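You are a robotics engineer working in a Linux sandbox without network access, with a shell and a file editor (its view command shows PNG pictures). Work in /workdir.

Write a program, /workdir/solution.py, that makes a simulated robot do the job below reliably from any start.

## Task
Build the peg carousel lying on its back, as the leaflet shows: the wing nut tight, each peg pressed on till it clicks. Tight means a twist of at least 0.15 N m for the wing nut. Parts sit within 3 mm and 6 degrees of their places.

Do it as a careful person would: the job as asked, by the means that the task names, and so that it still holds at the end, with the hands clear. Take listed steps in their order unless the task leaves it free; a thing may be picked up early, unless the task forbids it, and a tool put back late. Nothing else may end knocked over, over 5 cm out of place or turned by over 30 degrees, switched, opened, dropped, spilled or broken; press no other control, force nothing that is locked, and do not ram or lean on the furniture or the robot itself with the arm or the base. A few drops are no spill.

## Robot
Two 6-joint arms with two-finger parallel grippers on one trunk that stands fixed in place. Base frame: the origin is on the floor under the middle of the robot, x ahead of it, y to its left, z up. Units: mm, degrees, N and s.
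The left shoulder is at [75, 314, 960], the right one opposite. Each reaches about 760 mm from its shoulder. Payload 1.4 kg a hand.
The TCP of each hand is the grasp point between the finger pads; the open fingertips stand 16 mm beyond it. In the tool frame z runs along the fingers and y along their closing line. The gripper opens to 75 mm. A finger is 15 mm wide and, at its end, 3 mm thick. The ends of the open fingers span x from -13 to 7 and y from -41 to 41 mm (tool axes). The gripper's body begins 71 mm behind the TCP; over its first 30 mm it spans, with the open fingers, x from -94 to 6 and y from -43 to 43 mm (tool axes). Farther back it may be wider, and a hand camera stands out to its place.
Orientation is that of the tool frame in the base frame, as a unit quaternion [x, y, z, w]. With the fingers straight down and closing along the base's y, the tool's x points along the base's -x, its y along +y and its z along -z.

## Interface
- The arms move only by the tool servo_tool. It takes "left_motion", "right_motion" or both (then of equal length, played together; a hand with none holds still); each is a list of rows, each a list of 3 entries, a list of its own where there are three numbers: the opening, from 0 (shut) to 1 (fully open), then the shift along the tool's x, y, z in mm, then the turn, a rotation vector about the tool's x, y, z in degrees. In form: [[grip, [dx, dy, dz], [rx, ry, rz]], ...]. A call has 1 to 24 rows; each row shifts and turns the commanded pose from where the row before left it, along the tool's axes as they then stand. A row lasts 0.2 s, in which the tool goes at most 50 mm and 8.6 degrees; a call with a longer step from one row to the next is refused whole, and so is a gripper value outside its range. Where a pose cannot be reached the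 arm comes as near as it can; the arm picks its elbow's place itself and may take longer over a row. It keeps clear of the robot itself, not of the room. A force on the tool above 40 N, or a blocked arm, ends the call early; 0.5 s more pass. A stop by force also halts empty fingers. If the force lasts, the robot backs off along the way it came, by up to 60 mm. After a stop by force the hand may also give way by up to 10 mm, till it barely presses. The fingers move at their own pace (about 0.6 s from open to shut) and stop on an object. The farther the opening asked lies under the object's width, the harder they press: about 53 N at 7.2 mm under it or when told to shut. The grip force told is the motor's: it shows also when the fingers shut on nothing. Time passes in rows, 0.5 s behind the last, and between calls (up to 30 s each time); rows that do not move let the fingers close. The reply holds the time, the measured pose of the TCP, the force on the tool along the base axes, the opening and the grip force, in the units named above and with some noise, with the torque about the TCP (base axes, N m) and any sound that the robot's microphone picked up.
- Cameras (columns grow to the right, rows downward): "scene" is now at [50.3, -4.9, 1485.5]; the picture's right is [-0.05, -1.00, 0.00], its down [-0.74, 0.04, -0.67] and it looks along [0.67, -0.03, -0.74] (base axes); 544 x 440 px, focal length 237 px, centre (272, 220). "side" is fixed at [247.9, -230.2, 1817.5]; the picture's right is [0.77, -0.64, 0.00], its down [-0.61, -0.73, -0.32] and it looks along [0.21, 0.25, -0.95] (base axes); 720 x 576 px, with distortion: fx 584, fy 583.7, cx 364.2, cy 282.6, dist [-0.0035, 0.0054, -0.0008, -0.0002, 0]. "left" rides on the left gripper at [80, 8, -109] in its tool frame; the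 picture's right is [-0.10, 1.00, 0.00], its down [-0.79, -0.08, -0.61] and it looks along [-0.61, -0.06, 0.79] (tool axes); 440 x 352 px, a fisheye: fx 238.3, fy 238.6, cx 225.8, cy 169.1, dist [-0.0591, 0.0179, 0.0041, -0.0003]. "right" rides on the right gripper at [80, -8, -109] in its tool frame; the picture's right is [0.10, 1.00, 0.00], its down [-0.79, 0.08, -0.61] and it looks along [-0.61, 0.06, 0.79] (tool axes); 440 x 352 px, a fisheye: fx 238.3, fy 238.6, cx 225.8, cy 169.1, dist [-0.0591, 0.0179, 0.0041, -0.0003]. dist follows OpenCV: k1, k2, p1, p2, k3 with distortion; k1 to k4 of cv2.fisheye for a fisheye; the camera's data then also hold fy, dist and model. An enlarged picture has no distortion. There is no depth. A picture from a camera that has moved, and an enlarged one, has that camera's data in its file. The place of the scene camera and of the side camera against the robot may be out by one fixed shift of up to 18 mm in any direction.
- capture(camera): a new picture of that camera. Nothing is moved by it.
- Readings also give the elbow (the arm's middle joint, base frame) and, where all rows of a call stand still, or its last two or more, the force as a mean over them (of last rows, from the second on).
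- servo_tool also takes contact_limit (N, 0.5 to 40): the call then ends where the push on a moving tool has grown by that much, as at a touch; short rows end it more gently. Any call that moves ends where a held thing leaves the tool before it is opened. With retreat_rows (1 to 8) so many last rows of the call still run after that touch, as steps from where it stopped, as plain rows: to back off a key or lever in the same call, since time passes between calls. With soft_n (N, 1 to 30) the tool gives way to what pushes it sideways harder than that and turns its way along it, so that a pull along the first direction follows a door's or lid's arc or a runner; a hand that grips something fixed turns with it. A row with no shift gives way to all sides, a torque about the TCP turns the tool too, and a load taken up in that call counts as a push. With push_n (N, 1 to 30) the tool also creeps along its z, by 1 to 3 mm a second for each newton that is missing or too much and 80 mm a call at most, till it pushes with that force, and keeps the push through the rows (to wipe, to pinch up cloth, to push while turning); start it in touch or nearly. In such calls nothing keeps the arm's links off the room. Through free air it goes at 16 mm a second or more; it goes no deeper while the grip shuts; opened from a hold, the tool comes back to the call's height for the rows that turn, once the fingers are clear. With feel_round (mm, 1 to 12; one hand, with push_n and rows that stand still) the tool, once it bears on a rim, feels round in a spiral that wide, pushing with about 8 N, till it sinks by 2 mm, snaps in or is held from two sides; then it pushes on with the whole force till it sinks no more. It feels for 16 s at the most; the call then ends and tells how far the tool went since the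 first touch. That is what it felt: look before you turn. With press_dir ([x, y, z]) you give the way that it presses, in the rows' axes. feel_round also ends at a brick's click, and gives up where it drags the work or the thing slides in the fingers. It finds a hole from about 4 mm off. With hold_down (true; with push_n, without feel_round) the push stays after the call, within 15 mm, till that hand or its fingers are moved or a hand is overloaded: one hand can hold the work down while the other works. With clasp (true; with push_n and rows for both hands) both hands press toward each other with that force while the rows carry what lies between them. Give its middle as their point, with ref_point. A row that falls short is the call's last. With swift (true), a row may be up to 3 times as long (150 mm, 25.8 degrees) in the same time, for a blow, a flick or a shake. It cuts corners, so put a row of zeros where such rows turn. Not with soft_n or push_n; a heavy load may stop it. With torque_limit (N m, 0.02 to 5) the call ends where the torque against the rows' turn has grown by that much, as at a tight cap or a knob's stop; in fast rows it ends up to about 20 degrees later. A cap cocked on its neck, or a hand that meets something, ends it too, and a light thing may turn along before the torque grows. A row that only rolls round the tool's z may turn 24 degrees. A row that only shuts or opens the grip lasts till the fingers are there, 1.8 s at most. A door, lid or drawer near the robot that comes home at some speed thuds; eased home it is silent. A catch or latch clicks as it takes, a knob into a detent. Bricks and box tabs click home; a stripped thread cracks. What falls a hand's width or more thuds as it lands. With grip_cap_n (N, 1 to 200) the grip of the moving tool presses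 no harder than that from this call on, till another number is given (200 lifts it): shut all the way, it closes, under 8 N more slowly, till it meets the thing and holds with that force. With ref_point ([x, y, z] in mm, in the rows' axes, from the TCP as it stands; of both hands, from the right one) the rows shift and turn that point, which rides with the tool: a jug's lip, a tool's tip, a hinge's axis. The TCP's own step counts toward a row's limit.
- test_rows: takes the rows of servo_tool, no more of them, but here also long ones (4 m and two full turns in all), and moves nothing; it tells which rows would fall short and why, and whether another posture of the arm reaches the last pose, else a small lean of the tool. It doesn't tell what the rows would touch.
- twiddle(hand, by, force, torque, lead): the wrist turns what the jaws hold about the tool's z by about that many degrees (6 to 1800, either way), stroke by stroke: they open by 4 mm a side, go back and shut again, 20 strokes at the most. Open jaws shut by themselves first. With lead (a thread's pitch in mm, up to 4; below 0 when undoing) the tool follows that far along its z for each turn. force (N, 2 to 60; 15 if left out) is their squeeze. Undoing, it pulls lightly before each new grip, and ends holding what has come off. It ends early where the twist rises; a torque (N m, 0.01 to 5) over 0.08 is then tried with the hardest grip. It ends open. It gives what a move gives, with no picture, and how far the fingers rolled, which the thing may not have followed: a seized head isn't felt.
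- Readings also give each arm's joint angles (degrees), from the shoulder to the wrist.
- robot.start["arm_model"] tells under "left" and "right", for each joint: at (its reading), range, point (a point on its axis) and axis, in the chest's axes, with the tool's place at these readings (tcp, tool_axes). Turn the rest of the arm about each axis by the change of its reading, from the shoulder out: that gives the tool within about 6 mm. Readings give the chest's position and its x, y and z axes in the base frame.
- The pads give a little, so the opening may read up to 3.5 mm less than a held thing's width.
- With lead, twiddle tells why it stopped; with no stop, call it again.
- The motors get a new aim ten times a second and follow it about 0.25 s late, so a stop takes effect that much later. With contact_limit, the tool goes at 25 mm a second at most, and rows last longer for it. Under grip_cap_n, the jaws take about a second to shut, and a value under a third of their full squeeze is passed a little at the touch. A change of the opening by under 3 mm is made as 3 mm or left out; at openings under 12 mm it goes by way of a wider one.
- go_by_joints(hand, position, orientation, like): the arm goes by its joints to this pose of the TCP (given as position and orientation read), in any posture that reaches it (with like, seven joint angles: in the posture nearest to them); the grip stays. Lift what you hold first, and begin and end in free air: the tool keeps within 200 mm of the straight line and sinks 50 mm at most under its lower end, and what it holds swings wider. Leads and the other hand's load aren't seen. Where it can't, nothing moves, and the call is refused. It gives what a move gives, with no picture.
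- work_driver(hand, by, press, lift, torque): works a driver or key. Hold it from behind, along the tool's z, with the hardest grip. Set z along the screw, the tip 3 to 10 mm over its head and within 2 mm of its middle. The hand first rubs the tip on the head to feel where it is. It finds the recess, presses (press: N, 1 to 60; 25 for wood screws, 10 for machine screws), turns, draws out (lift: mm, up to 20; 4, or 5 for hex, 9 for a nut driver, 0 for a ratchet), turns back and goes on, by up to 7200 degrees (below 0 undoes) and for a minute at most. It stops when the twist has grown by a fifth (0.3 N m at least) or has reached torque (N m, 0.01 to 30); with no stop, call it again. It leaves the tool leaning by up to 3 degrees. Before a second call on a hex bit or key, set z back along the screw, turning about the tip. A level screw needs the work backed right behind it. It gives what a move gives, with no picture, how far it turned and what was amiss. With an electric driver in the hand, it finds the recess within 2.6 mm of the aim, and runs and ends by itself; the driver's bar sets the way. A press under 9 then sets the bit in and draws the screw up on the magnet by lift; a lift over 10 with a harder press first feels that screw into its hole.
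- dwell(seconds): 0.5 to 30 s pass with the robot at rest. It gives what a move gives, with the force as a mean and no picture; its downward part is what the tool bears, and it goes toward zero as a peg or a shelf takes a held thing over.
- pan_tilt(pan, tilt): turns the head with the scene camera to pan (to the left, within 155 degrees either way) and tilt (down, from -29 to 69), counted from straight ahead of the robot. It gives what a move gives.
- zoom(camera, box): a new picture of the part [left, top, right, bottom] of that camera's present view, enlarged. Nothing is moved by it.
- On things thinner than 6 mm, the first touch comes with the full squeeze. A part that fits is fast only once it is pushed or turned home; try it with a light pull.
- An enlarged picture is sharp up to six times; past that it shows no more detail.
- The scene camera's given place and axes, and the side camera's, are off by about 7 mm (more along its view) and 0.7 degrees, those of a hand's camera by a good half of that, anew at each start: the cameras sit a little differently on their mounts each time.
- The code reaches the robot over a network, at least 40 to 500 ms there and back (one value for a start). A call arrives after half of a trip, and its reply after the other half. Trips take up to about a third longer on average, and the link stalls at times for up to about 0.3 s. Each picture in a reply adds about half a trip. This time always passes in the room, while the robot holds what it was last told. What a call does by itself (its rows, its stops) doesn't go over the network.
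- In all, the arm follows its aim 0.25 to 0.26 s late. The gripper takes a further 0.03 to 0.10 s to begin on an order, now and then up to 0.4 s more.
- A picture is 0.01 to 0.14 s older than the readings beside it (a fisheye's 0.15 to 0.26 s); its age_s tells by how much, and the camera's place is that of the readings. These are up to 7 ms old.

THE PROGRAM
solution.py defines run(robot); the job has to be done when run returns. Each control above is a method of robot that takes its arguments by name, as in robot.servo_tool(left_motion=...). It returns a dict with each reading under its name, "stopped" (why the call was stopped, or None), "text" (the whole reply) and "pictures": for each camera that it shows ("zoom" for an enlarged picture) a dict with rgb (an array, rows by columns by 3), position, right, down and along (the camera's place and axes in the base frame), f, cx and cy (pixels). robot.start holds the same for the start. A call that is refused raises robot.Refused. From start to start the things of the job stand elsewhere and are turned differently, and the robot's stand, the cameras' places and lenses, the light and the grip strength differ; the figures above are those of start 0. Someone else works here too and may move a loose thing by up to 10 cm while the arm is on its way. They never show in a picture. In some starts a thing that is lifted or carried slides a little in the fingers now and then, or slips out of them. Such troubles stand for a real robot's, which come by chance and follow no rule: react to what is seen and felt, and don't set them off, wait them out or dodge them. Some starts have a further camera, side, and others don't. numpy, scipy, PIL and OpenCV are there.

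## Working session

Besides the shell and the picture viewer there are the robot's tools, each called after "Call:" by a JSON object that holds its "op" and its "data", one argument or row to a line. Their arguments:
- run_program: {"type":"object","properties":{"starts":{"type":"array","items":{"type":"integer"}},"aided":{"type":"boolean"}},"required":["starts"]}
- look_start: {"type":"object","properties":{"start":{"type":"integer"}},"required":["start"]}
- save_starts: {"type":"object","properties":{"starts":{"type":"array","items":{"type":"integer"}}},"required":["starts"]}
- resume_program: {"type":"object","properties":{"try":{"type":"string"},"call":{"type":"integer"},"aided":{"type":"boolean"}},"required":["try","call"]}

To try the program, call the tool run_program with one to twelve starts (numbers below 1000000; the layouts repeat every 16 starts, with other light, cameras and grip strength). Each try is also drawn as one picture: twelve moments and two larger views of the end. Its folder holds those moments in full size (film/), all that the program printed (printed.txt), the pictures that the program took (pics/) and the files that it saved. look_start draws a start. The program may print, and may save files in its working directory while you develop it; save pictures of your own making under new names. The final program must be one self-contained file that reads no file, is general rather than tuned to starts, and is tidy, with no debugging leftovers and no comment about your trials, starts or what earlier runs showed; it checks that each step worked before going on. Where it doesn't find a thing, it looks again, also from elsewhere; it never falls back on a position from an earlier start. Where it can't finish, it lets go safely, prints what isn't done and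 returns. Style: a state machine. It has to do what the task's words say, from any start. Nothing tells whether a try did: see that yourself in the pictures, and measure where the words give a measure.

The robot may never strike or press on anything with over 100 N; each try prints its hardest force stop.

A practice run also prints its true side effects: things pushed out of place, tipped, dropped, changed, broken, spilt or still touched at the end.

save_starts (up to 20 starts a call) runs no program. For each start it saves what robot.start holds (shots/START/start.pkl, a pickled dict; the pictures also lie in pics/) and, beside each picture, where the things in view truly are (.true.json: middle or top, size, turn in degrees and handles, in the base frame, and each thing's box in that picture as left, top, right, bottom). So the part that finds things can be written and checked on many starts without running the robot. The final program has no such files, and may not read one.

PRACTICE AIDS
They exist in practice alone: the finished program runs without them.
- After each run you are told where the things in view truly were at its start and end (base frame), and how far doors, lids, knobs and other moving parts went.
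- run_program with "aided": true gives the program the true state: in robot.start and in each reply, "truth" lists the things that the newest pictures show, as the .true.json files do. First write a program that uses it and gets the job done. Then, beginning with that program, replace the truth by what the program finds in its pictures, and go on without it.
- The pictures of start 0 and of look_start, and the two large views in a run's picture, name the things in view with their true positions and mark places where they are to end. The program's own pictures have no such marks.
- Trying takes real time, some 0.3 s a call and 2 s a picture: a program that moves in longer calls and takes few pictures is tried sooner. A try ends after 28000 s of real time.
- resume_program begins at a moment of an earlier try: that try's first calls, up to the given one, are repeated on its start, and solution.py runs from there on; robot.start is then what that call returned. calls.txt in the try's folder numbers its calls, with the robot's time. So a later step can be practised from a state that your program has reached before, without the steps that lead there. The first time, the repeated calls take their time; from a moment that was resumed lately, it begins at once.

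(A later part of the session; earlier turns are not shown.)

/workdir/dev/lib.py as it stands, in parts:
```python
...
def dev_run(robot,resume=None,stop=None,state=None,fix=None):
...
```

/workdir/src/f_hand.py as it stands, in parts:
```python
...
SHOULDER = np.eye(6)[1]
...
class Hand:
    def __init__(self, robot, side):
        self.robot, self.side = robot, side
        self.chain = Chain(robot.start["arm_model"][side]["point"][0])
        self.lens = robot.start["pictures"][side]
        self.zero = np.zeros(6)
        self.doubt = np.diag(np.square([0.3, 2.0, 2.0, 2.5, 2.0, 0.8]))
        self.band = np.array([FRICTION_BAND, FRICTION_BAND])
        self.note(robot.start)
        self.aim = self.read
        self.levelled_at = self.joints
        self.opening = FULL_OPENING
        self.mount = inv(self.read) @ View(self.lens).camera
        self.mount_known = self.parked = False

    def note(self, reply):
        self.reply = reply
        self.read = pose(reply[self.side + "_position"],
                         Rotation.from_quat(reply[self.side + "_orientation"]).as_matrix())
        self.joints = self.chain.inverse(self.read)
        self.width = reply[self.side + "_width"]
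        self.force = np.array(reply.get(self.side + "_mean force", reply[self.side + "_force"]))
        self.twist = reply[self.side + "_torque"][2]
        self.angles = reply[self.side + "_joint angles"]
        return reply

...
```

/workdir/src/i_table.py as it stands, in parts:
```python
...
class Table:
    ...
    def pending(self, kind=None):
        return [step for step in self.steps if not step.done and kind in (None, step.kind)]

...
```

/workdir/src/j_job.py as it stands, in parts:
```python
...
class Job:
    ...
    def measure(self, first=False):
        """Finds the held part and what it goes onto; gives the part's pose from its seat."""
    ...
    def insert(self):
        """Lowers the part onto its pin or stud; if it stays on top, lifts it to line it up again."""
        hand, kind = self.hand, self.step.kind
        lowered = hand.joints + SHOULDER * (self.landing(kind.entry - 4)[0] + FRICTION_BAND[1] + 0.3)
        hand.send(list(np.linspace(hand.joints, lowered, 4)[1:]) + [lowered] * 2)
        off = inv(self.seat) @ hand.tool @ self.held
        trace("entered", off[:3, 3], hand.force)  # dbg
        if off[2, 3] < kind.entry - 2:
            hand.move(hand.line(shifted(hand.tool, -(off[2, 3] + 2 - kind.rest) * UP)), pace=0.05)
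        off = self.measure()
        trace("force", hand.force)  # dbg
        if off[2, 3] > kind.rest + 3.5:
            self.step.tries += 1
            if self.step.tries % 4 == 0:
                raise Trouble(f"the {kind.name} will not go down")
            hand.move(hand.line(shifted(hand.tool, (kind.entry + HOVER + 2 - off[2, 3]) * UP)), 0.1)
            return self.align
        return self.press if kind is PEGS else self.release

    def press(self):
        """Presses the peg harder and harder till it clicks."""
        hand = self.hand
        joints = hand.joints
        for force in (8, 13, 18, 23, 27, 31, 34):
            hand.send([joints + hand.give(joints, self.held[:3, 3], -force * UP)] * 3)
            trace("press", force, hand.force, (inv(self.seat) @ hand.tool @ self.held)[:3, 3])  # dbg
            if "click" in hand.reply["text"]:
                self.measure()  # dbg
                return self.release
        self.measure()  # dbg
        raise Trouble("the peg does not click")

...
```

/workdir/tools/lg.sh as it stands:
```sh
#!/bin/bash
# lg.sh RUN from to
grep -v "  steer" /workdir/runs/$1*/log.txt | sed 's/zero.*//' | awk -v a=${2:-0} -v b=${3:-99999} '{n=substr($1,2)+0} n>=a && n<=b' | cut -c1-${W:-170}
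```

```bash
cd /workdir && cat src/h_plan.py src/i_table.py dev/lib.py; cat solution.py
```

```text
# ---------------------------------------------------------------------------------------------
# The leaflet's steps, and the choice of grasps
# ---------------------------------------------------------------------------------------------
def block_corners(low, high):
    return np.array(list(itertools.product(*zip(low, high))), float)


class Kind:
    """How one kind of part is handled.

    `pinch` is the point of the part that goes between the pads, `depth` how far beyond the TCP it
    lies then. `entry` is the part's height over its seat when it first touches the pin or stud."""

    def __init__(self, name, shape, side, pinch, depth, yaws, width, opening, period,
                 entry=0.0, tolerance=0.0, rest=0.0, play=(4, 1, 4, 1, 4, 1), focus=None,
                 rolls=(0,), pitches=(0, 8, 12, 16, 19, 22, 25, 28, 34)):
        self.name, self.shape, self.side, self.width, self.opening = name, shape, side, width, opening
        self.period, self.entry, self.tolerance, self.rest, self.play = period, entry, tolerance, rest, play
        self.focus = block_corners(*focus) if focus else shape.around(pose(), 5)
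        self.grasps = [[pose(pinch, tool_turn(yaw, pitch, r)) @ pose((0, 0, -depth)) for r in (roll, 0)]
                       + [0.1 * abs(pitch) + 0.3 * abs(roll)]
                       for yaw in yaws for pitch in pitches for roll in rolls]

    def variants(self, T):
        """The poses that are as good as this one."""
        return [T @ flat(0, 0, 0, yaw) for yaw in range(0, 360, self.period)]


ALL_ROUND = range(0, 360, 15)
HUBS = Kind("hub", HUB, "left", (0, 0, 32), 6.0, ALL_ROUND, 7.8, 36, 360, pitches=(0, 10, 20, 30, 38))
ARMS = Kind("arm", ARM, "left", (33, 0, 11), 10.0, [0], 13.8, 29, 360, PIN_TOP - ARM_UNDERSIDE, 0.9,
            focus=((-10, -10, 0), (60, 10, 20)), rolls=(0, -6, 6, -12, 12, -18, 18))
DISCS = Kind("disc", DISC, "right", (0, 0, 5), 11.5, ALL_ROUND, 54.5, 75, 30, CENTRE_STUD_TOP - ARM_TOP, 1.8,
             play=(4, 4, 4, 3, 3, 1), pitches=(0, 8, 14, 18, 21, 24, 27, 30))
NUTS = Kind("wing nut", NUT, "right", (0, 0, 16), 9.0, (90, 270), 42.0, 68, 30,
            CENTRE_STUD_TOP - ARM_TOP - DISC_TOP, 1.0, 7.0, play=(1, 4, 4, 4, 2, 6), pitches=(10, 14, 18, 20, 22, 24, 27, 30))
WINGS = Kind("wing nut", NUT, "right", (0, 0, 16), 9.0, (90, 270), 42.0, 75, 180, pitches=(15, 10, 20, 5, 25, 0, 32))
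PEGS = Kind("peg", PEG, "right", (0, 0, 52), 4.0, (0, 180), 12.2, 44, 180, ARM_STUD_TOP - ARM_TOP, 0.9, 4.0,
            focus=((-14, -12, -40), (14, 12, 62)), rolls=(0, -6, 6, -12, 12))


class Step:
    """One part's place in the carousel, in the hub's frame, and the step whose part carries it."""

    def __init__(self, kind, seat, carrier=None):
        self.kind, self.seat, self.place, self.carrier = kind, seat, seat, carrier
        self.done, self.tries = False, 0


def leaflet_steps():
    arms = [Step(ARMS, flat(0, 0, 0, slot) @ pose((PIN_RADIUS, 0, 0))) for slot in SLOT_ORDER]
    middle = [Step(DISCS, pose((0, 0, ARM_TOP))), Step(NUTS, pose((0, 0, ARM_TOP + DISC_TOP)))]
    return arms + middle + [Step(PEGS, arm.seat @ pose((ARM_STUD, 0, ARM_TOP)), arm) for arm in arms]


def block(low, high):
    return Solid(block_corners(low, high), HIDDEN, spacing=100)


HAND_BODY = [block((-94, -58, -105), (8, 58, -59)), block((-82, -38, -200), (-6, 38, -105)),
             block((66, -24, -136), (104, 24, -98)), block((-6, -16, -132), (70, 16, -112))]
BARE_FINGERS = {side: finger_shape(side, HIDDEN) for side in (-1, 1)}
TRUNK = np.array([(x, y, z) for x, z in ((165, 800), (165, 850), (165, 895), (115, 895))
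                  for y in range(-400, 401, 25)], float)


def obstacles(things):
    return np.vstack([TRUNK] + [apply(T, shape.outline) for shape, T in things])


def clearance(T, opening, points):
    """About how far the hand at this pose stays from the points and, but for its fingers, the trays."""
    local = apply(inv(T), points)
    local = local[np.linalg.norm(local - (0, 0, -70), axis=1) < 180]
    gaps = [apply(T, solid.corners)[:, 2].min() - TABLE_Z - 13 for solid in HAND_BODY]
    for solids, y in [(HAND_BODY, 0)] + [(BARE_FINGERS[side], side * opening / 2) for side in (-1, 1)]:
        gaps += [((local - (0, y, 0)) @ solid.planes[:, :3].T + solid.planes[:, 3]).max(1).min(initial=99)
                 for solid in solids]
    return min(gaps)


def strain(hand, T, opening=0.0, points=None):
    """0 for an easy pose, more for one near the arm's limits or near other things, inf for no pose."""
    margin = hand.chain.margin(T)
    if margin < 6:
        return np.inf
    gap = 20 if points is None else clearance(T, opening, points)
    return np.inf if gap < 2 else 0.3 * max(0, 22 - margin) + 0.6 * max(0, 10 - gap)


def choose_grasp(hand, kind, part, seats, points, seat_points=None):
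    """The easiest way to take a part and put it in one of the seats: cost, grasp, pose in the hand."""
    best = (np.inf, None, None)
    for grasp, square, cost in sorted(kind.grasps, key=lambda option: option[2]):
        if cost < best[0] and np.isfinite(strain(hand, part @ grasp)):
            cost += strain(hand, part @ grasp, kind.opening, points)
            if cost < best[0]:
                cost += min(strain(hand, seat @ square, kind.width + 12, seat_points) for seat in seats)
                best = min(best, (cost, grasp, inv(square)), key=lambda option: option[0])
    return best


def seat_cost(hand, kind, seat):
    """How hard it is for a hand to bring a part to this seat."""
    best = np.inf
    for grasp, square, cost in kind.grasps:
        if cost < best and np.array_equal(grasp, square):
            best = min(best, cost + strain(hand, seat @ square))
    return best


def hub_way(start, site, turn, count):
    return [flat(*(start[:3, 3] + share * (site - start[:3, 3])), yaw_of(start) + share * turn)
            for share in np.linspace(0, 1, count)]


def overhang(hub, arms, edge):
    """How far the feet of these arms come too near to the table's edge."""
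    return max([0.0] + [edge + 8 - apply(hub @ arm.seat, (ARM_STUD, 0, 0))[0] for arm in arms])


def step_cost(hand, table, hub, step):
    """How hard a step is with the hub at this pose. A peg needs the table under its arm's foot."""
    if step.carrier and overhang(hub, [step.carrier], table.edge):
        return np.inf
    return seat_cost(hand, step.kind, hub @ step.seat)


def choose_shift(worker, movers, table, site):
    """Which hand takes the hub, how, and by how much it turns it so that the next seats are in reach.

    It is taken by its stud, or by the nut once that is on, and then only turned the way that tightens."""
    steps = table.pending(table.pending()[0].kind)
    kind, handle = table.handle()
    arms = [step for step in table.steps if step.kind is ARMS]
    mounted = [step for step in arms if step.done]
    points = obstacles(table.strewn() + [thing for thing in table.built() if thing[0] is PEG])
    options = []
    for turn in range(-180, 181 if kind is HUBS else 1, 5):
        way = hub_way(table.hub, site, turn, 12)
        costs = [step_cost(worker, table, way[-1], step) for step in steps[:4 if steps[0] in arms else 6]]
        cost = np.minimum(costs, 12).sum() + 10 * (min(costs if steps[0].carrier else costs[:1]) > 5) + abs(turn) / 200
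        if mounted and kind is HUBS:
            swept = max(overhang(hub, mounted, table.edge) for hub in way[2:])
            cost += abs(turn) / 100 + overhang(way[-1], arms, table.edge) + swept
        options.append((cost, turn))
    best = (np.inf, None, None, None)
    for cost, turn in sorted(options):
        way = hub_way(table.hub, site, turn, 5 if mounted else 2)
        for hand, (grasp, _, extra) in itertools.product(movers, kind.grasps):
            total = cost + extra + (hand is not worker)
            for hub, near in [(hub, None) for hub in way] + [(way[0], points)]:
                if total < best[0]:
                    total += strain(hand, hub @ handle @ grasp, kind.opening, near) / 2
            best = min(best, (total, hand, grasp, turn), key=lambda option: option[0])
    if best[1] is None:
        raise Trouble("the hub is out of reach")
    return best[1:]


def choose_stroke(hands, place):
    """The hand and grasp that can turn the nut by half a turn, and the nut's yaw at the end of such a stroke."""
    best = (3.0, None, None, None)
    for hand, (rank, (grasp, _, _)) in itertools.product(hands, enumerate(WINGS.grasps[:len(WINGS.grasps) // 2])):
        margins = np.array([hand.chain.margin(flat(*place, yaw) @ grasp) for yaw in range(0, 360, 10)])
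        worst = ndimage.minimum_filter1d(margins, 21, mode="wrap")
        merit = min(worst.max(), 14) - 0.5 * rank + 2 * (hand.side == WINGS.side)
        if worst.max() > 4:
            best = max(best, (merit, hand, grasp, 10 * worst.argmax() - 90), key=lambda option: option[0])
    if best[1] is None:
        raise Trouble("the wing nut is out of reach")
    return best[1:]


def tray_gap(trays, places):
    """How far places lie outside the nearest tray; below zero on a tray."""
    gaps = [np.full(np.shape(places)[:-1], 999.0)]
    for tray in trays:
        out = np.abs(apply(inv(tray), places)[..., :2]) - TRAY_HALF
        gaps.append(np.linalg.norm(np.maximum(out, 0), axis=-1) + np.minimum(out.max(-1), 0))
    return np.min(gaps, axis=0)


def site_costs(hands, table, places):
    """How ill places suit the hub: it needs room for the whole carousel, near to the arms that work on it."""
    room = tray_gap(table.trays, places)
    for shape, T in table.strewn():
        if table.floor_at(T[:3, 3]) == TABLE_Z:
            room = np.minimum(room, np.linalg.norm(places[:, None, :2] - apply(T, shape.box)[:, :2], axis=2).min(1) - 5)
    reach = np.max([np.linalg.norm((places - hand.chain.base)[:, :2], axis=1) for hand in hands], axis=0)
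    inset = places[:, 0] - table.edge
    return (reach / 10 + np.maximum(0, reach - 440) ** 2 / 50 + 0.5 * np.maximum(0, 330 - places[:, 0])
            + 1.5 * np.maximum(0, 138 - inset) + 20 * np.maximum(0, 112 - inset)
            + 0.6 * np.maximum(0, 165 - room) + 8 * np.maximum(0, 142 - room))


def choose_site(hands, table):
    """The best place for the hub, and how much worse its present place is."""
    places = np.array([(x, y, TABLE_Z) for x in range(300, 600, 3) for y in range(-261, 262, 3)] + [table.hub[:3, 3]])
    costs = site_costs(hands, table, places)
    return places[costs.argmin()], costs[-1] - costs.min()
# ---------------------------------------------------------------------------------------------
# What is known of the things on the table
# ---------------------------------------------------------------------------------------------
class Part:
    def __init__(self, kind, T):
        self.kind, self.T = kind, T


class Table:
    def __init__(self, robot):
        self.robot = robot
        self.steps = leaflet_steps()
        self.hub, self.loose, self.trays, self.edge = None, [], [], None
        self.anchor, self.parts_confirmed = None, False
        self.nut = next(step for step in self.steps if step.kind is NUTS)
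        self.tight = False

    def pending(self, kind=None):
        return [step for step in self.steps if not step.done and kind in (None, step.kind)]

    def riders(self, but=None):
        return [(step.kind.shape, step.place) for step in self.steps if step.done and step is not but]

    def carousel(self):
        return Loaded(HUB, self.riders())

    def jointed(self):
        """The carousel as built so far, with the arms' play in their slots."""
        arms = self.steps[:6]
        members = [(step.kind.shape, step.place, arms.index(step.carrier or step) if (step.carrier or step) in arms else None)
                   for step in self.steps if step.done and step is not self.nut]
        return Jointed([(HUB, pose(), None)] + members, [arm.seat[:3, 3] for arm in arms])

    def swing(self, angles):
        """Takes in by how much each arm, with its peg, stands turned from where it was thought to."""
        for arm, peg, angle in zip(self.steps[:6], self.steps[-6:], angles):
            arm.place = arm.seat @ flat(0, 0, 0, np.clip(yaw_of(inv(arm.seat) @ arm.place) + angle, -5, 5))
            peg.place = arm.place @ inv(arm.seat) @ peg.seat

    def built(self, but=None):
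        return [(HUB, self.hub)] + [(shape, self.hub @ T) for shape, T in self.riders(but)]

    def strewn(self, but=None):
        return [(part.kind.shape, part.T) for part in self.loose if part is not but]

    def handle(self):
        """What the hub is held by to move it, and where on the hub that is."""
        return (WINGS, self.nut.place) if self.nut.done else (HUBS, pose())

    def floor_at(self, place):
        return TRAY_Z if tray_gap(self.trays, place) < 0 else TABLE_Z

    def pictures(self):
        """From the head: the whole table, then its middle, left and right."""
        self.robot.pan_tilt(pan=0, tilt=58)
        lens = self.robot.capture(camera="scene")["pictures"]["scene"]
        camera = View(lens).camera
        for area in (((120, 720), (-540, 540)), ((230, 690), (-210, 210)),
                     ((230, 690), (90, 500)), ((230, 690), (-500, -90))):
            corners = list(itertools.product(*area, (TABLE_Z, TABLE_Z + 60)))
            reply = self.robot.zoom(camera="scene", box=zoom_box(lens, apply(inv(camera), corners)))
            yield View(reply["pictures"]["zoom"])

    def survey(self):
        whole, middle, left, right = self.pictures()
        self.trays, self.edge = find_trays(whole), find_table_edge(whole)
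        self.hub = self.find_hub([middle, left, right])
        self.loose, self.anchor, self.parts_confirmed = [], None, False
        for kind in (PEGS, DISCS, NUTS, ARMS):
            views = [left, middle, right] if kind is ARMS else [right, middle, left]
            found = spot(views, kind.shape, len(self.pending(kind)), self.floor_at, self.built() + self.strewn())
            self.loose += [Part(kind, upright(T, self.floor_at(apply(T, kind.shape.middle)))) for T in found]
        for view in (middle, left, right):  # dbg
            show(view, self.built() + self.strewn(), "survey", index=True)  # dbg

    def find_hub(self, views):
        shape = HUB
        if self.riders():
            shape = Loaded(HUB, [(step.kind.shape, step.seat) for step in self.steps
                                 if step.kind is ARMS or step.done and step.kind is not PEGS])
        for view in views:
            for hub in spot([view], shape, 1, lambda place: TABLE_Z):
                hub = face_hook(view, hub)
                if hub is not None:
                    return upright(hub, TABLE_Z)
        raise Trouble("the hub is not to be seen")

    def anchor_to(self, side, hub):
        """Shifts all that the head has seen to where one hand, which has found the hub, takes it to be."""
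        by = hub[:3, 3] - self.hub[:3, 3]
        self.anchor, self.hub, self.edge = side, hub, self.edge + by[0]
        self.trays = [shifted(tray, by) for tray in self.trays]
        for part in self.loose:
            part.T = shifted(part.T, by)

    def confirm(self, part, seen):
        """Takes in where the hand has found a part; the first such find corrects the others too."""
        by = seen[:3, 3] - part.T[:3, 3]
        for other in [] if self.parts_confirmed else self.loose:
            other.T = shifted(other.T, by)
        part.T, self.parts_confirmed = seen, True
import glob as _g
import pickle,json,time,os,sys,traceback
from PIL import Image
for _f in sorted(_g.glob('/workdir/src/[a-y]_*.py')): exec(compile(open(_f).read(),_f,'exec'))
np.set_printoptions(precision=1,suppress=True,linewidth=200,legacy='1.25')
def load(f):
    p=json.load(open(f[:-4]+'.json')); p['rgb']=np.array(Image.open(f).convert('RGB')); return View(p)
def draw(v,items,scale=1.5,others=()):
    im=cv2.resize(v.rgb,None,fx=scale,fy=scale,interpolation=cv2.INTER_CUBIC).clip(0,255).astype(np.uint8)
    for sh,T in items:
        e=Edges(v,sh,T,[o for o in list(items)+list(others) if o[1] is not T],most=300)
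        if not len(e.point): continue
        px,t,a=e.locate(v,T); tg,_,s=e.search(v,T,3)
        ok=(np.linalg.norm(tg-px,axis=1)<1.3)&(s>0.1)
        for p,o in zip(px,ok):
            cv2.circle(im,tuple((((p+0.5)*scale-0.5)*16).astype(int)),10,(0,0,255) if o else (255,0,0),-1,cv2.LINE_AA,4)
    return im
def save(ims,f,cols=2):
    h=max(i.shape[0] for i in ims);w=max(i.shape[1] for i in ims)
    M=np.zeros((h*((len(ims)+cols-1)//cols),w*cols,3),np.uint8)
    for k,i in enumerate(ims): M[k//cols*h:k//cols*h+i.shape[0],k%cols*w:k%cols*w+i.shape[1]]=i
    Image.fromarray(M).save(f)
DBG={'n':0,'calls':[],'log':None,'clock':0,'robot':None}
def trace(*a):
    s=' '.join(f'{x:.2f}' if isinstance(x,(float,np.floating)) else str(x) for x in a)
    if DBG['log'] is None: print(s); return
    DBG['log'].write(f"[{DBG['robot'].n}] {s}\n"); DBG['log'].flush()
def unload(L): return [(s2,T@T2) for s,T in L for s2,T2 in getattr(s,'things',[(s,np.eye(4))])]
def show(v,items,tag='',others=(),index=False):
    if DBG['log'] is None: return
    n=DBG['robot'].n
    pickle.dump(dict(pic=DBG['robot'].pics,camera=v.camera,screens=[T for s,T in v.screens],tag=tag,items=[(NAMES[id(getattr(s,'bare',s))],T) for s,T in items],others=[(NAMES[id(s)],T) for s,T in unload(others)+[x for i in items for x in unload([i])[1:]]],
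        f=v.f,centre=v.centre,rgb=cv2.imencode('.png',v.rgb.astype(np.uint8))[1]),open(next(f for k in range(99) for f in [f'dbg_{n:04d}_{k}.pkl'] if not os.path.exists(f)),'wb'))
SHAPES=dict(hub=HUB,arm=ARM,disc=DISC,nut=NUT,peg=PEG); NAMES={id(v):k for k,v in SHAPES.items()}
def unshow(f):
    d=pickle.load(open(f,'rb')); C=d['camera']
    v=View(dict(rgb=cv2.imdecode(d['rgb'],1),f=d['f'],cx=d['centre'][0]+0.5,cy=d['centre'][1]+0.5,position=C[:3,3],right=C[:3,0],down=C[:3,1],along=C[:3,2]))
    v.screens=list(zip([PALM,FINGERS[-1],FINGERS[1]],d['screens']))
    return v,[(SHAPES[n],T) for n,T in d['items']],[(SHAPES[n],T) for n,T in d['others']],d['tag']
def log_call(h):
    r=h.reply
    DBG['calls'].append((DBG['robot'].n,h.side,h.joints,h.chain.inverse(h.aim),np.array(r.get(h.side+'_mean force',h.force)),np.array(r[h.side+'_torque']),h.width,h.zero))
    extra={k:v for k,v in r.items() if not k.startswith(('left','right','chest','head','clock','text','pictures','truth','stops so','stopped'))}
    known=('left','right','chest','head','clock','stops so')
    lines=[l for l in r['text'].split('\n') if not l.startswith(known)]
    if lines or extra: trace('   !!',lines,extra)
class Spy:
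    def __init__(s,robot):
        s.r=robot; s.n=0; s.pics=0; s.Refused=robot.Refused; s.start=dict(robot.start)
        if 'arm_model' not in s.start or 'left' not in s.start.get('pictures',{}):
            s.start['arm_model']=pickle.load(open('/workdir/shots/0/start.pkl','rb'))['arm_model']
            s.start['pictures']={c:robot.capture(camera=c)['pictures'][c] for c in ('left','right','scene')}; s.n=3
    def __getattr__(s,k):
        def f(**kw):
            s.n+=1; r=getattr(s.r,k)(**kw)
            if r.get('truth'): DBG['truth']=r['truth']
            return r
        return f
def debug_run(robot,fn):
    DBG['robot']=Spy(robot); DBG['log']=open('log.txt','w'); t=time.time()
    try: fn(DBG['robot'])
    finally:
        pickle.dump(DBG['calls'],open('calls.pkl','wb')); print('real %.0f s, cpu %.0f s'%(time.time()-t,time.process_time()))

KINDS={k:v for k,v in globals().items() if isinstance(v,(Kind,Shape))}
class _P(pickle.Pickler):
    def persistent_id(s,o):
        if isinstance(o,Spy): return 'robot'
        for k,v in KINDS.items():
            if o is v: return k
        if isinstance(o,dict) and 'rgb' in o and 'dist' in o: return ('lens',{k:v for k,v in o.items() if k!='rgb'},o['rgb'].shape)
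        if isinstance(o,dict) and 'pictures' in o: return ('reply',)
class _U(pickle.Unpickler):
    def persistent_load(s,k):
        if k=='robot': return DBG['robot']
        if isinstance(k,tuple): return dict(k[1],rgb=np.zeros(k[2],np.uint8)) if k[0]=='lens' else {}
        return KINDS[k]
def checkpoint(job,state):
    if DBG['log'] is None: return
    _P(open(f"ck_{DBG['robot'].n:04d}.pkl",'wb')).dump((job,state.__name__))
    pickle.dump(DBG['calls'],open('calls.pkl','wb'))
    stop=DBG.get('stop')
    if stop and stop(job,state.__name__): raise SystemExit
def dev_run(robot,resume=None,stop=None,state=None,fix=None):
    DBG['stop']=stop; DBG['log']=open('log.txt','w'); t=time.time()
    if resume:
        DBG['robot']=spy=Spy.__new__(Spy); spy.r=robot; spy.pics=0; spy.Refused=robot.Refused; spy.start=robot.start; spy.n=resume[1]
        job,name=_U(open(_g.glob(f'/workdir/runs/{resume[0]}*/ck_{resume[1]:04d}.pkl')[0],'rb')).load()
    else:
        DBG['robot']=Spy(robot); job=Job(DBG['robot']); name='survey'
    try:
        if fix: fix(job)
        job.run(getattr(job,state or name))
    except SystemExit: pass
    except Exception: traceback.print_exc(limit=-3)
    finally:
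        pickle.dump(DBG['calls'],open('calls.pkl','wb')); print('real %.0f s, cpu %.0f s'%(time.time()-t,time.process_time()))

def true_poses():
    T=DBG.get('truth') or []
    if isinstance(T,dict): T=T.get('things',[t for v in T.values() if isinstance(v,dict) for t in v.get('things',[])])
    out=[]
    for t in T:
        c=np.array(t['centre']); n=t['name']
        if n=='carousel hub': out.append((HUB,flat(*(c-37*heading(t['yaw']+90))[:2],740,t['yaw']+60),t))
        elif n=='carousel arm': out.append((ARM,flat(*c,t['yaw'])@pose((-48.75,0,-14)),t))
        elif n in('locking disc','wing nut','swivel peg'):
            sh={'locking disc':DISC,'wing nut':NUT,'swivel peg':PEG}[n]; out.append((sh,flat(*c,t['yaw'])@pose(-sh.middle),t))
    return out
def true_offset(job):
    P=true_poses(); st=job.step; me=job.hand.tool@job.held
    held=[p for p in P if p[0] is st.kind.shape]
    if not held: return ''
    h=min(held,key=lambda p:np.linalg.norm((p[1]-me)[:3,3])-2*min(p[1][2,3]-745,10))
    if st.carrier: seats=[T@pose((96,0,ARM_TOP)) for s,T,t in P if s is ARM]
    else: seats=[T@st.seat for s,T,t in P if s is HUB]
    if not seats: return ''
    seat=min(seats,key=lambda T:apart(T,h[1]))
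    return f"TRUE {job.seat[:3,:3].T@(h[1]-seat)[:3,3]} tilt {h[2]['tilt']}"
import sys; sys.path.insert(0,'/workdir/dev')
from lib import *
def run(robot):
    dev_run(robot,resume=('026_start1',548),stop=lambda job,name: name=='plan' or job.step.tries>1)
```

```bash
cd /workdir && python - <<'E'
import re
p='src/h_plan.py'; s=open(p).read()
s=s.replace('180, ARM_STUD_TOP - ARM_TOP, 0.9, 4.0,','180, ARM_STUD_TOP - ARM_TOP, 1.0, 5.8,')
open(p,'w').write(s)
E
cat > solution.py <<'E'
import sys; sys.path.insert(0,'/workdir/dev')
from lib import *
def run(robot):
    dev_run(robot,resume=('027_start1',583),state='press',stop=lambda job,name: name in('plan','recover'))
E
ls runs/027_start1*/ck_* ; W=200 tools/lg.sh 027 548 590 | grep -v steer
```

```text
runs/027_start1/ck_0548.pkl
runs/027_start1/ck_0552.pkl
runs/027_start1/ck_0579.pkl
runs/027_start1/ck_0584.pkl
runs/027_start1/ck_0612.pkl
[548] STATE carry
[550] held 0.87 78 [0.3 0.3 0.6] [ 0.3 -0.1 -0.3]
[552] swings [ 2.2  2.1  0.  -0.9 -1.6 -0.3] [1.6 1.7 2.6 3.2 2.1 5.1]
[552] refine 0.69 129 [-0.1  0.2 -0.2]
[552] measure 0.80 233 off [-6.   5.9 35.7] [ 0.7  1.  -1.5] base 739.87 [ 0.3 -0.5] TRUE [-4.1  4.9 33.6] tilt 1 
[552] STATE align
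[566] held 0.89 80 [ 0.  -0.2  0. ] [-0.3 -0.  -0. ]
[567] swings [ 2.6  2.7  0.  -0.3 -1.2  0.5] [1.2 1.7 2.  2.7 1.8 4.7]
[567] refine 0.63 111 [-0.1  0.2  0. ]
[567] measure 0.80 254 off [ 1.2 -3.9 16.3] [-1.6 -0.4 -0.6] base 740.16 [ 0.5 -0.6] TRUE [ 2.4 -3.6 14.6] tilt 1 
[567] landing [-1.4 -0.8] [-0.6  0.4 -0.6]
[578] held 0.90 79 [-0.1 -0.   0.2] [-0.1 -0.1 -0. ]
[579] swings [ 3.   3.   0.   0.2 -0.8  0.8] [1.2 1.6 1.9 2.6 1.7 4.9]
[579] refine 0.60 106 [-0.   0.1  0. ]
[579] measure 0.84 257 off [ 2.7 -2.2 16. ] [-1.  -1.  -0.1] base 740.08 [ 0.2 -0.6] TRUE [ 3.3 -1.6 13.6] tilt 2 
[579] landing [0.2 0.8] [-0.1 -0.3 -0.1]
[579] STATE insert
[580] entered [-0.   1.2  8.5] [-2.9 -2.   4.7]
[582] held 0.91 80 [-0.1  0.   0.1] [ 0.   0.1 -0.1]
[583] swings [ 3.1  3.2  0.   0.2 -0.8  1.1] [1.2 1.7 2.5 3.5 2.6 4.8]
[583] refine 0.74 61 [-0.6  0.1  0. ]
[583] measure 0.82 217 off [-1.3 -0.   7.9] [-0.6 -0.1  0.1] base 739.83 [ 0.5 -0.7] TRUE [0.1 0.1 5.6] tilt 1 
[583] force [-0.2  0.8  3.7]
[584] STATE align
[586] held 0.90 80 [-0.  -0.1 -0.1] [-0. -0.  0.]
[587] swings [ 4.3  5.   0.   0.4 -0.5 -4.9] [1.3 2.9 2.6 4.2 2.2 5.5]
[587] refine 0.81 62 [-0.6  0.4  0. ]
[587] measure 0.60 232 off [-2.3 -0.1 12.4] [-1.  -0.5 -0.7] base 742.26 [ 0.7 -0.9] TRUE [ 0.2 -0.8  6.6] tilt 1 
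[587] landing [-3.4  1.2] [-0.7 -0.2 -0.7]
```

Call:
{"op": "resume_program", "data": {
  "try": "027_start1",
  "call": 583,
  "aided": true
}}

```text
start 1: the program crashed; ended at 942 s after 0 calls; force stops 0; side effects: pc peg0 is still touched; picture: runs/028_start1/film.png
truly, at the start (base frame, mm): carousel hub middle [491.0, -51.0, 761.0], turned -141.0 degrees; carousel arm middle [372.0, 279.0, 758.0], turned -100.0 degrees; carousel arm middle [414.0, 272.0, 758.0], turned -100.0 degrees; carousel arm middle [456.0, 264.0, 758.0], turned -100.0 degrees; carousel arm middle [499.0, 257.0, 758.0], turned -100.0 degrees; carousel arm middle [541.0, 250.0, 758.0], turned -100.0 degrees; carousel arm middle [583.0, 243.0, 758.0], turned -100.0 degrees; locking disc middle [550.0, -270.0, 749.0], turned -90.0 degrees; swivel peg middle [390.0, -245.0, 781.0], turned -90.0 degrees; swivel peg middle [390.0, -320.0, 781.0], turned -90.0 degrees; swivel peg middle [390.0, -395.0, 781.0], turned -90.0 degrees; swivel peg middle [460.0, -245.0, 781.0], turned -90.0 degrees; swivel peg middle [460.0, -320.0, 781.0], turned -90.0 degrees; swivel peg middle [460.0, -395.0, 781.0], turned -90.0 degrees; wing nut middle [550.0, -375.0, 755.0], turned -90.0 degrees; peg tray middle [475.0, -320.0, 746.0], turned -90.0 degrees
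truly, at the end (base frame, mm): carousel hub middle [362.0, -44.0, 761.0], turned 141.0 degrees; carousel arm middle [450.0, 9.0, 754.0], turned 19.0 degrees; carousel arm middle [397.0, 53.0, 754.0], turned 79.0 degrees; carousel arm middle [376.0, -84.0, 754.0], turned -96.0 degrees; carousel arm middle [332.0, 29.0, 754.0], turned 139.0 degrees; carousel arm middle [321.0, -41.0, 754.0], turned -157.0 degrees; carousel arm middle [439.0, -59.0, 754.0], turned -40.0 degrees; locking disc middle [385.0, -16.0, 763.0], turned 132.0 degrees; swivel peg middle [371.0, -131.0, 800.0], turned -96.0 degrees; swivel peg middle [390.0, -320.0, 781.0], turned -90.0 degrees; swivel peg middle [390.0, -395.0, 781.0], turned -90.0 degrees; swivel peg middle [460.0, -245.0, 781.0], turned -90.0 degrees; swivel peg middle [460.0, -320.0, 781.0], turned -90.0 degrees; swivel peg middle [460.0, -395.0, 781.0], turned -90.0 degrees; wing nut middle [385.0, -15.0, 779.0], turned 131.0 degrees; peg tray middle [475.0, -320.0, 746.0], turned -90.0 degrees
Traceback (most recent call last):
  File "solution.py", line 4, in run
    dev_run(robot,resume=('027_start1',583),state='press',stop=lambda job,name: name in('plan','recover'))
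    ~~~~~~~^^^^^^^^^^^^^^^^^^^^^^^^^^^^^^^^^^^^^^^^^^^^^^^^^^^^^^^^^^^^^^^^^^^^^^^^^^^^^^^^^^^^^^^^^^^^^^^
  File "/workdir/dev/lib.py", line 88, in dev_run
    job,name=_U(open(_g.glob(f'/workdir/runs/{resume[0]}*/ck_{resume[1]:04d}.pkl')[0],'rb')).load()
                     ~~~~~~~~~~~~~~~~~~~~~~~~~~~~~~~~~~~~~~~~~~~~~~~~~~~~~~~~~~~~~^^^
IndexError: list index out of range
```

```bash
cd /workdir && cat > solution.py <<'E'
import sys; sys.path.insert(0,'/workdir/dev')
from lib import *
def run(robot):
    dev_run(robot,resume=('027_start1',579),stop=lambda job,name: name in('recover',) or len(job.table.pending())<5)
E
```

```text
(no output)
```

Call:
{"op": "resume_program", "data": {
  "try": "027_start1",
  "call": 579,
  "aided": true
}}

```text
start 1: the program ran to its end; ended at 979 s after 46 calls; force stops 0; side effects: pc peg0 is still touched; picture: runs/029_start1/film.png
truly, at the start (base frame, mm): carousel hub middle [491.0, -51.0, 761.0], turned -141.0 degrees; carousel arm middle [372.0, 279.0, 758.0], turned -100.0 degrees; carousel arm middle [414.0, 272.0, 758.0], turned -100.0 degrees; carousel arm middle [456.0, 264.0, 758.0], turned -100.0 degrees; carousel arm middle [499.0, 257.0, 758.0], turned -100.0 degrees; carousel arm middle [541.0, 250.0, 758.0], turned -100.0 degrees; carousel arm middle [583.0, 243.0, 758.0], turned -100.0 degrees; locking disc middle [550.0, -270.0, 749.0], turned -90.0 degrees; swivel peg middle [390.0, -245.0, 781.0], turned -90.0 degrees; swivel peg middle [390.0, -320.0, 781.0], turned -90.0 degrees; swivel peg middle [390.0, -395.0, 781.0], turned -90.0 degrees; swivel peg middle [460.0, -245.0, 781.0], turned -90.0 degrees; swivel peg middle [460.0, -320.0, 781.0], turned -90.0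 degrees; swivel peg middle [460.0, -395.0, 781.0], turned -90.0 degrees; wing nut middle [550.0, -375.0, 755.0], turned -90.0 degrees; peg tray middle [475.0, -320.0, 746.0], turned -90.0 degrees
truly, at the end (base frame, mm): carousel hub middle [362.0, -43.0, 761.0], turned 141.0 degrees; carousel arm middle [451.0, 9.0, 754.0], turned 18.0 degrees; carousel arm middle [398.0, 53.0, 754.0], turned 79.0 degrees; carousel arm middle [377.0, -84.0, 754.0], turned -96.0 degrees; carousel arm middle [333.0, 30.0, 754.0], turned 139.0 degrees; carousel arm middle [322.0, -41.0, 754.0], turned -157.0 degrees; carousel arm middle [439.0, -59.0, 754.0], turned -40.0 degrees; locking disc middle [386.0, -15.0, 763.0], turned 132.0 degrees; swivel peg middle [372.0, -130.0, 802.0], turned -96.0 degrees; swivel peg middle [390.0, -320.0, 781.0], turned -90.0 degrees; swivel peg middle [390.0, -395.0, 781.0], turned -90.0 degrees; swivel peg middle [460.0, -245.0, 781.0], turned -90.0 degrees; swivel peg middle [460.0, -320.0, 781.0], turned -90.0 degrees; swivel peg middle [460.0, -395.0, 781.0], turned -90.0 degrees; wing nut middle [385.0, -15.0, 779.0], turned 131.0 degrees; peg tray middle [475.0, -320.0, 746.0], turned -90.0 degrees
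insert: the peg will not go down
real 48 s, cpu 5 s
```

```bash
cd /workdir && W=200 tools/lg.sh 029 579 900 | grep -v steer
```

```text
[579] STATE insert
[580] entered [-0.3  1.2  9. ] [-2.6 -1.9  4.4]
[581] held 0.91 80 [-0.1  0.   0.1] [ 0.   0.1 -0.1]
[582] swings [ 3.4  3.2  0.   0.2 -0.8  1. ] [1.2 1.8 2.5 3.4 2.6 5.2]
[582] refine 0.78 63 [-0.5 -0.   0. ]
[582] measure 0.85 213 off [-1.2 -0.1  9.8] [-0.  -0.1 -0.4] base 739.38 [ 0.3 -0.6] TRUE [0.1 0.1 7.6] tilt 1 
[582] force [-2.6 -1.9  4.4]
[583] STATE align
[591] held 0.90 79 [ 0.  -0.1 -0.1] [-0.1 -0.   0.1]
[592] swings [ 3.4  3.2  0.   0.4 -0.7  1.1] [1.2 1.7 2.  2.7 1.7 4.9]
[592] refine 0.62 89 [0.  0.2 0.1]
[592] measure 0.84 249 off [ 1.4 -2.3 15.3] [-0.7 -0.5 -0. ] base 739.94 [ 0.1 -0.8] TRUE [ 1.3 -1.8 12.6] tilt 1 
[592] landing [-0.8  0.3] [ 0.1  0.1 -0. ]
[592] STATE insert
[593] entered [-1.1  0.1  8.8] [-4.2 -3.   4.8]
[594] held 0.89 80 [-0.   0.1  0.1] [ 0.   0.  -0.1]
[595] swings [4.1 3.4 0.  0.4 0.3 1.2] [1.2 1.8 2.6 3.7 2.4 5.2]
[595] refine 0.84 64 [-0.5  0.1 -0.1]
[595] measure 0.80 211 off [-1.1 -0.2  9.7] [0.4 0.4 0. ] base 739.47 [-0.1 -0.9] TRUE [ 0.2 -0.9  7.6] tilt 1 
[595] force [-4.2 -3.   4.8]
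[596] STATE align
[603] held 0.90 79 [ 0.  -0.1 -0.1] [-0.  -0.   0.1]
[604] swings [ 3.7  3.5  0.   0.9 -0.6  1.3] [1.2 1.7 2.  2.7 1.7 5. ]
[604] refine 0.55 115 [0.1 0.1 0. ]
[604] measure 0.82 256 off [ 2.9 -3.1 14.6] [-0.8 -1.   0. ] base 740.03 [ 0.  -0.4] TRUE [ 3.3 -2.7 12.6] tilt 1 
[604] landing [ 1.  -0.8] [-0.1 -0.4 -0. ]
[609] held 0.87 79 [0.  0.1 0.1] [-0.   0.   0.1]
[610] swings [ 3.7  3.5  0.   1.  -0.7  1.2] [1.2 1.7 2.  2.7 1.7 4.8]
[610] refine 0.59 100 [0.1 0.1 0.1]
[610] measure 0.85 250 off [ 2.1 -2.2 14.9] [-0.7 -0.8  0.1] base 739.99 [ 0.1 -0.5] TRUE [ 2.2 -1.7 12.6] tilt 1 
[610] landing [0.1 0.2] [ 0.  -0.2  0. ]
[610] STATE insert
[611] entered [-0.2  0.2  8.9] [-1.9 -1.5  4. ]
[612] held 0.91 80 [-0.1 -0.   0.1] [ 0.1  0.  -0.2]
[613] swings [ 4.5  3.7  0.   1.  -1.2  1.6] [1.2 1.8 2.4 3.2 2.7 5.1]
[613] refine 0.69 64 [-0.5  0.1 -0. ]
[613] measure 0.81 219 off [-1.2 -0.3 10.4] [ 0.3  0.2 -0.4] base 739.26 [-0.2 -0.8] TRUE [ 0.2 -1.   7.6] tilt 0 
[613] force [-1.9 -1.5  4. ]
[614] STATE align
[617] held 0.90 79 [ 0. -0.  0.] [-0.   0.   0.1]
[618] swings [ 3.7  3.6  0.   1.5 -0.7  1.4] [1.2 1.7 2.  2.7 1.7 4.8]
[618] refine 0.58 99 [0.  0.1 0. ]
[618] measure 0.84 250 off [ 3.  -1.7 13.4] [-0.5 -0.9 -0. ] base 740.18 [ 0.2 -0.6] TRUE [ 3.2 -1.7 11.6] tilt 1 
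[618] landing [ 1.6 -0. ] [-0.  -0.5 -0. ]
[621] held 0.90 80 [ 0.  -0.  -0.1] [-0.  0.  0.]
[622] swings [ 3.9  3.8  0.   1.5 -0.6  1.5] [1.2 1.7 2.  2.8 1.7 4.8]
[622] refine 0.64 90 [0.1 0.1 0.1]
[622] measure 0.86 244 off [ 2.  -1.8 13.4] [-0.5 -0.6 -0. ] base 740.25 [ 0.3 -0.6] TRUE [ 2.2 -1.7 11.6] tilt 1 
[622] landing [ 0.5 -0. ] [-0.  -0.2 -0. ]
[622] STATE insert
[623] entered [-0.4 -0.4  8.6] [-2.9 -1.9  4.6]
[624] held 0.91 79 [-0.1 -0.   0.1] [ 0. -0. -0.]
[625] swings [ 4.2  4.   0.   1.5 -0.4  1.7] [1.2 1.8 2.3 3.2 2.5 5.1]
[625] refine 0.75 63 [-0.5 -0.   0. ]
[625] measure 0.83 221 off [-1.2 -0.1  9.6] [-0.1 -0.1 -0.4] base 739.47 [ 0.4 -0.6] TRUE [1.1 0.2 7.6] tilt 0 
[625] force [-2.9 -1.9  4.6]
[625] TROUBLE the peg will not go down
[625] STATE recover
```

```bash
cd /workdir && python - <<'E'
p='src/h_plan.py'; s=open(p).read()
s=s.replace('180, ARM_STUD_TOP - ARM_TOP, 1.0, 5.8,','180, ARM_STUD_TOP - ARM_TOP + 2, 1.1, 7.0,')
open(p,'w').write(s)
E
cat > solution.py <<'E'
import sys; sys.path.insert(0,'/workdir/dev')
from lib import *
def run(robot):
    dev_run(robot,resume=('027_start1',579),stop=lambda job,name: name in('recover',) or len(job.table.pending())<4)
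E
```

```text
(no output)
```

Call:
{"op": "resume_program", "data": {
  "try": "027_start1",
  "call": 579,
  "aided": true
}}

```text
start 1: the program ran to its end; ended at 951 s after 13 calls; force stops 0; side effects: pc peg0 is still touched; picture: runs/030_start1/film.png
truly, at the start (base frame, mm): carousel hub middle [491.0, -51.0, 761.0], turned -141.0 degrees; carousel arm middle [372.0, 279.0, 758.0], turned -100.0 degrees; carousel arm middle [414.0, 272.0, 758.0], turned -100.0 degrees; carousel arm middle [456.0, 264.0, 758.0], turned -100.0 degrees; carousel arm middle [499.0, 257.0, 758.0], turned -100.0 degrees; carousel arm middle [541.0, 250.0, 758.0], turned -100.0 degrees; carousel arm middle [583.0, 243.0, 758.0], turned -100.0 degrees; locking disc middle [550.0, -270.0, 749.0], turned -90.0 degrees; swivel peg middle [390.0, -245.0, 781.0], turned -90.0 degrees; swivel peg middle [390.0, -320.0, 781.0], turned -90.0 degrees; swivel peg middle [390.0, -395.0, 781.0], turned -90.0 degrees; swivel peg middle [460.0, -245.0, 781.0], turned -90.0 degrees; swivel peg middle [460.0, -320.0, 781.0], turned -90.0 degrees; swivel peg middle [460.0, -395.0, 781.0], turned -90.0 degrees; wing nut middle [550.0, -375.0, 755.0], turned -90.0 degrees; peg tray middle [475.0, -320.0, 746.0], turned -90.0 degrees
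truly, at the end (base frame, mm): carousel hub middle [362.0, -44.0, 761.0], turned 141.0 degrees; carousel arm middle [450.0, 8.0, 754.0], turned 19.0 degrees; carousel arm middle [397.0, 52.0, 754.0], turned 78.0 degrees; carousel arm middle [376.0, -84.0, 754.0], turned -96.0 degrees; carousel arm middle [332.0, 29.0, 754.0], turned 139.0 degrees; carousel arm middle [321.0, -42.0, 754.0], turned -157.0 degrees; carousel arm middle [439.0, -60.0, 754.0], turned -40.0 degrees; locking disc middle [385.0, -16.0, 763.0], turned 132.0 degrees; swivel peg middle [371.0, -131.0, 794.0], turned -96.0 degrees; swivel peg middle [390.0, -320.0, 781.0], turned -90.0 degrees; swivel peg middle [390.0, -395.0, 781.0], turned -90.0 degrees; swivel peg middle [460.0, -245.0, 781.0], turned -90.0 degrees; swivel peg middle [460.0, -320.0, 781.0], turned -90.0 degrees; swivel peg middle [460.0, -395.0, 781.0], turned -90.0 degrees; wing nut middle [385.0, -15.0, 779.0], turned 131.0 degrees; peg tray middle [475.0, -320.0, 746.0], turned -90.0 degrees
press: the peg's seat is not to be seen
real 14 s, cpu 2 s
```

```bash
cd /workdir && W=200 tools/lg.sh 030 579 900 | grep -v 'steer\|held\|swings\|refine'
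```

```text
[579] STATE insert
[580] entered [-0.1  1.   9.8] [-2.5 -1.5  3.7]
[583] measure 0.82 218 off [-1.2 -0.  10. ] [-0.3 -0.1 -0.1] base 739.88 [ 0.5 -0.6] TRUE [0.1 0.1 7.6] tilt 1 
[583] force [0.2 0.1 2.8]
[583] STATE press
[584] press 8 [0.4 0.3 5.1] [-0.2  1.2  9.1]
[585] press 13 [-0.2  0.2  9.1] [-0.7  1.9  5.5]
[586] press 18 [-0.1 -0.1 12.8] [-0.6  2.1  4.2]
[587]    !! ['heard: snap'] {'heard': 'snap'}
[587] press 23 [ 0.  -0.6 15.7] [-0.6  3.3 -0.6]
[588] press 27 [ 0.1 -0.1 19.2] [-0.2  3.7 -1.1]
[589] press 31 [ 0.4  0.6 22.5] [-1.5  4.7 -2.4]
[590] press 34 [-0.   1.  25.3] [-2.3  5.8 -3. ]
[592] TROUBLE the peg's seat is not to be seen
[592] STATE recover
```

```bash
cd /workdir && python - <<'E'
p='src/f_hand.py'; s=open(p).read()
s=s.replace('''        self.note(robot.start)
''','''        self.heard = ""
        self.note(robot.start)
''')
s=s.replace('''        self.reply = reply
''','''        self.reply = reply  # dbg
        self.heard += reply.get("heard") or ""
''')
open(p,'w').write(s)
p='src/j_job.py'; s=open(p).read()
s=s.replace('''            if "click" in hand.reply["text"]:
                self.measure()  # dbg
                return self.release
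        self.measure()  # dbg
''','''            if "snap" in hand.heard or "click" in hand.heard:
                return self.release
''')
s=s.replace('''        lowered = hand.joints + SHOULDER''','''        hand.heard = ""
        lowered = hand.joints + SHOULDER''')
open(p,'w').write(s)
E
cat > solution.py <<'E'
import sys; sys.path.insert(0,'/workdir/dev')
from lib import *
def fix(job):
    for h in job.hands.values(): h.heard=""
def run(robot):
    dev_run(robot,resume=('027_start1',579),fix=fix,stop=lambda job,name: name in('recover',))
E
```

```text
(no output)
```

Call:
{"op": "resume_program", "data": {
  "try": "027_start1",
  "call": 579,
  "aided": true
}}

```text
start 1: the program ran to its end; ended at 1210 s after 213 calls; force stops 0; side effects: none; picture: runs/031_start1/film.png
truly, at the start (base frame, mm): carousel hub middle [491.0, -51.0, 761.0], turned -141.0 degrees; carousel arm middle [372.0, 279.0, 758.0], turned -100.0 degrees; carousel arm middle [414.0, 272.0, 758.0], turned -100.0 degrees; carousel arm middle [456.0, 264.0, 758.0], turned -100.0 degrees; carousel arm middle [499.0, 257.0, 758.0], turned -100.0 degrees; carousel arm middle [541.0, 250.0, 758.0], turned -100.0 degrees; carousel arm middle [583.0, 243.0, 758.0], turned -100.0 degrees; locking disc middle [550.0, -270.0, 749.0], turned -90.0 degrees; swivel peg middle [390.0, -245.0, 781.0], turned -90.0 degrees; swivel peg middle [390.0, -320.0, 781.0], turned -90.0 degrees; swivel peg middle [390.0, -395.0, 781.0], turned -90.0 degrees; swivel peg middle [460.0, -245.0, 781.0], turned -90.0 degrees; swivel peg middle [460.0, -320.0, 781.0], turned -90.0 degrees; swivel peg middle [460.0, -395.0, 781.0], turned -90.0 degrees; wing nut middle [550.0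, -375.0, 755.0], turned -90.0 degrees; peg tray middle [475.0, -320.0, 746.0], turned -90.0 degrees
truly, at the end (base frame, mm): carousel hub middle [386.0, -62.0, 761.0], turned 140.0 degrees; carousel arm middle [476.0, -12.0, 754.0], turned 17.0 degrees; carousel arm middle [424.0, 34.0, 754.0], turned 77.0 degrees; carousel arm middle [399.0, -103.0, 754.0], turned -98.0 degrees; carousel arm middle [359.0, 12.0, 754.0], turned 138.0 degrees; carousel arm middle [346.0, -58.0, 754.0], turned -158.0 degrees; carousel arm middle [463.0, -79.0, 754.0], turned -41.0 degrees; locking disc middle [411.0, -34.0, 763.0], turned 130.0 degrees; swivel peg middle [393.0, -149.0, 795.0], turned -98.0 degrees; swivel peg middle [498.0, -110.0, 795.0], turned 141.0 degrees; swivel peg middle [521.0, 2.0, 795.0], turned 19.0 degrees; swivel peg middle [324.0, 43.0, 795.0], turned 138.0 degrees; swivel peg middle [435.0, 79.0, 795.0], turned -103.0 degrees; swivel peg middle [303.0, -76.0, 795.0], turned 21.0 degrees; wing nut middle [410.0, -34.0, 779.0], turned 130.0 degrees; peg tray middle [473.0, -320.0, 746.0], turned -90.0 degrees
real 254 s, cpu 12 s
```

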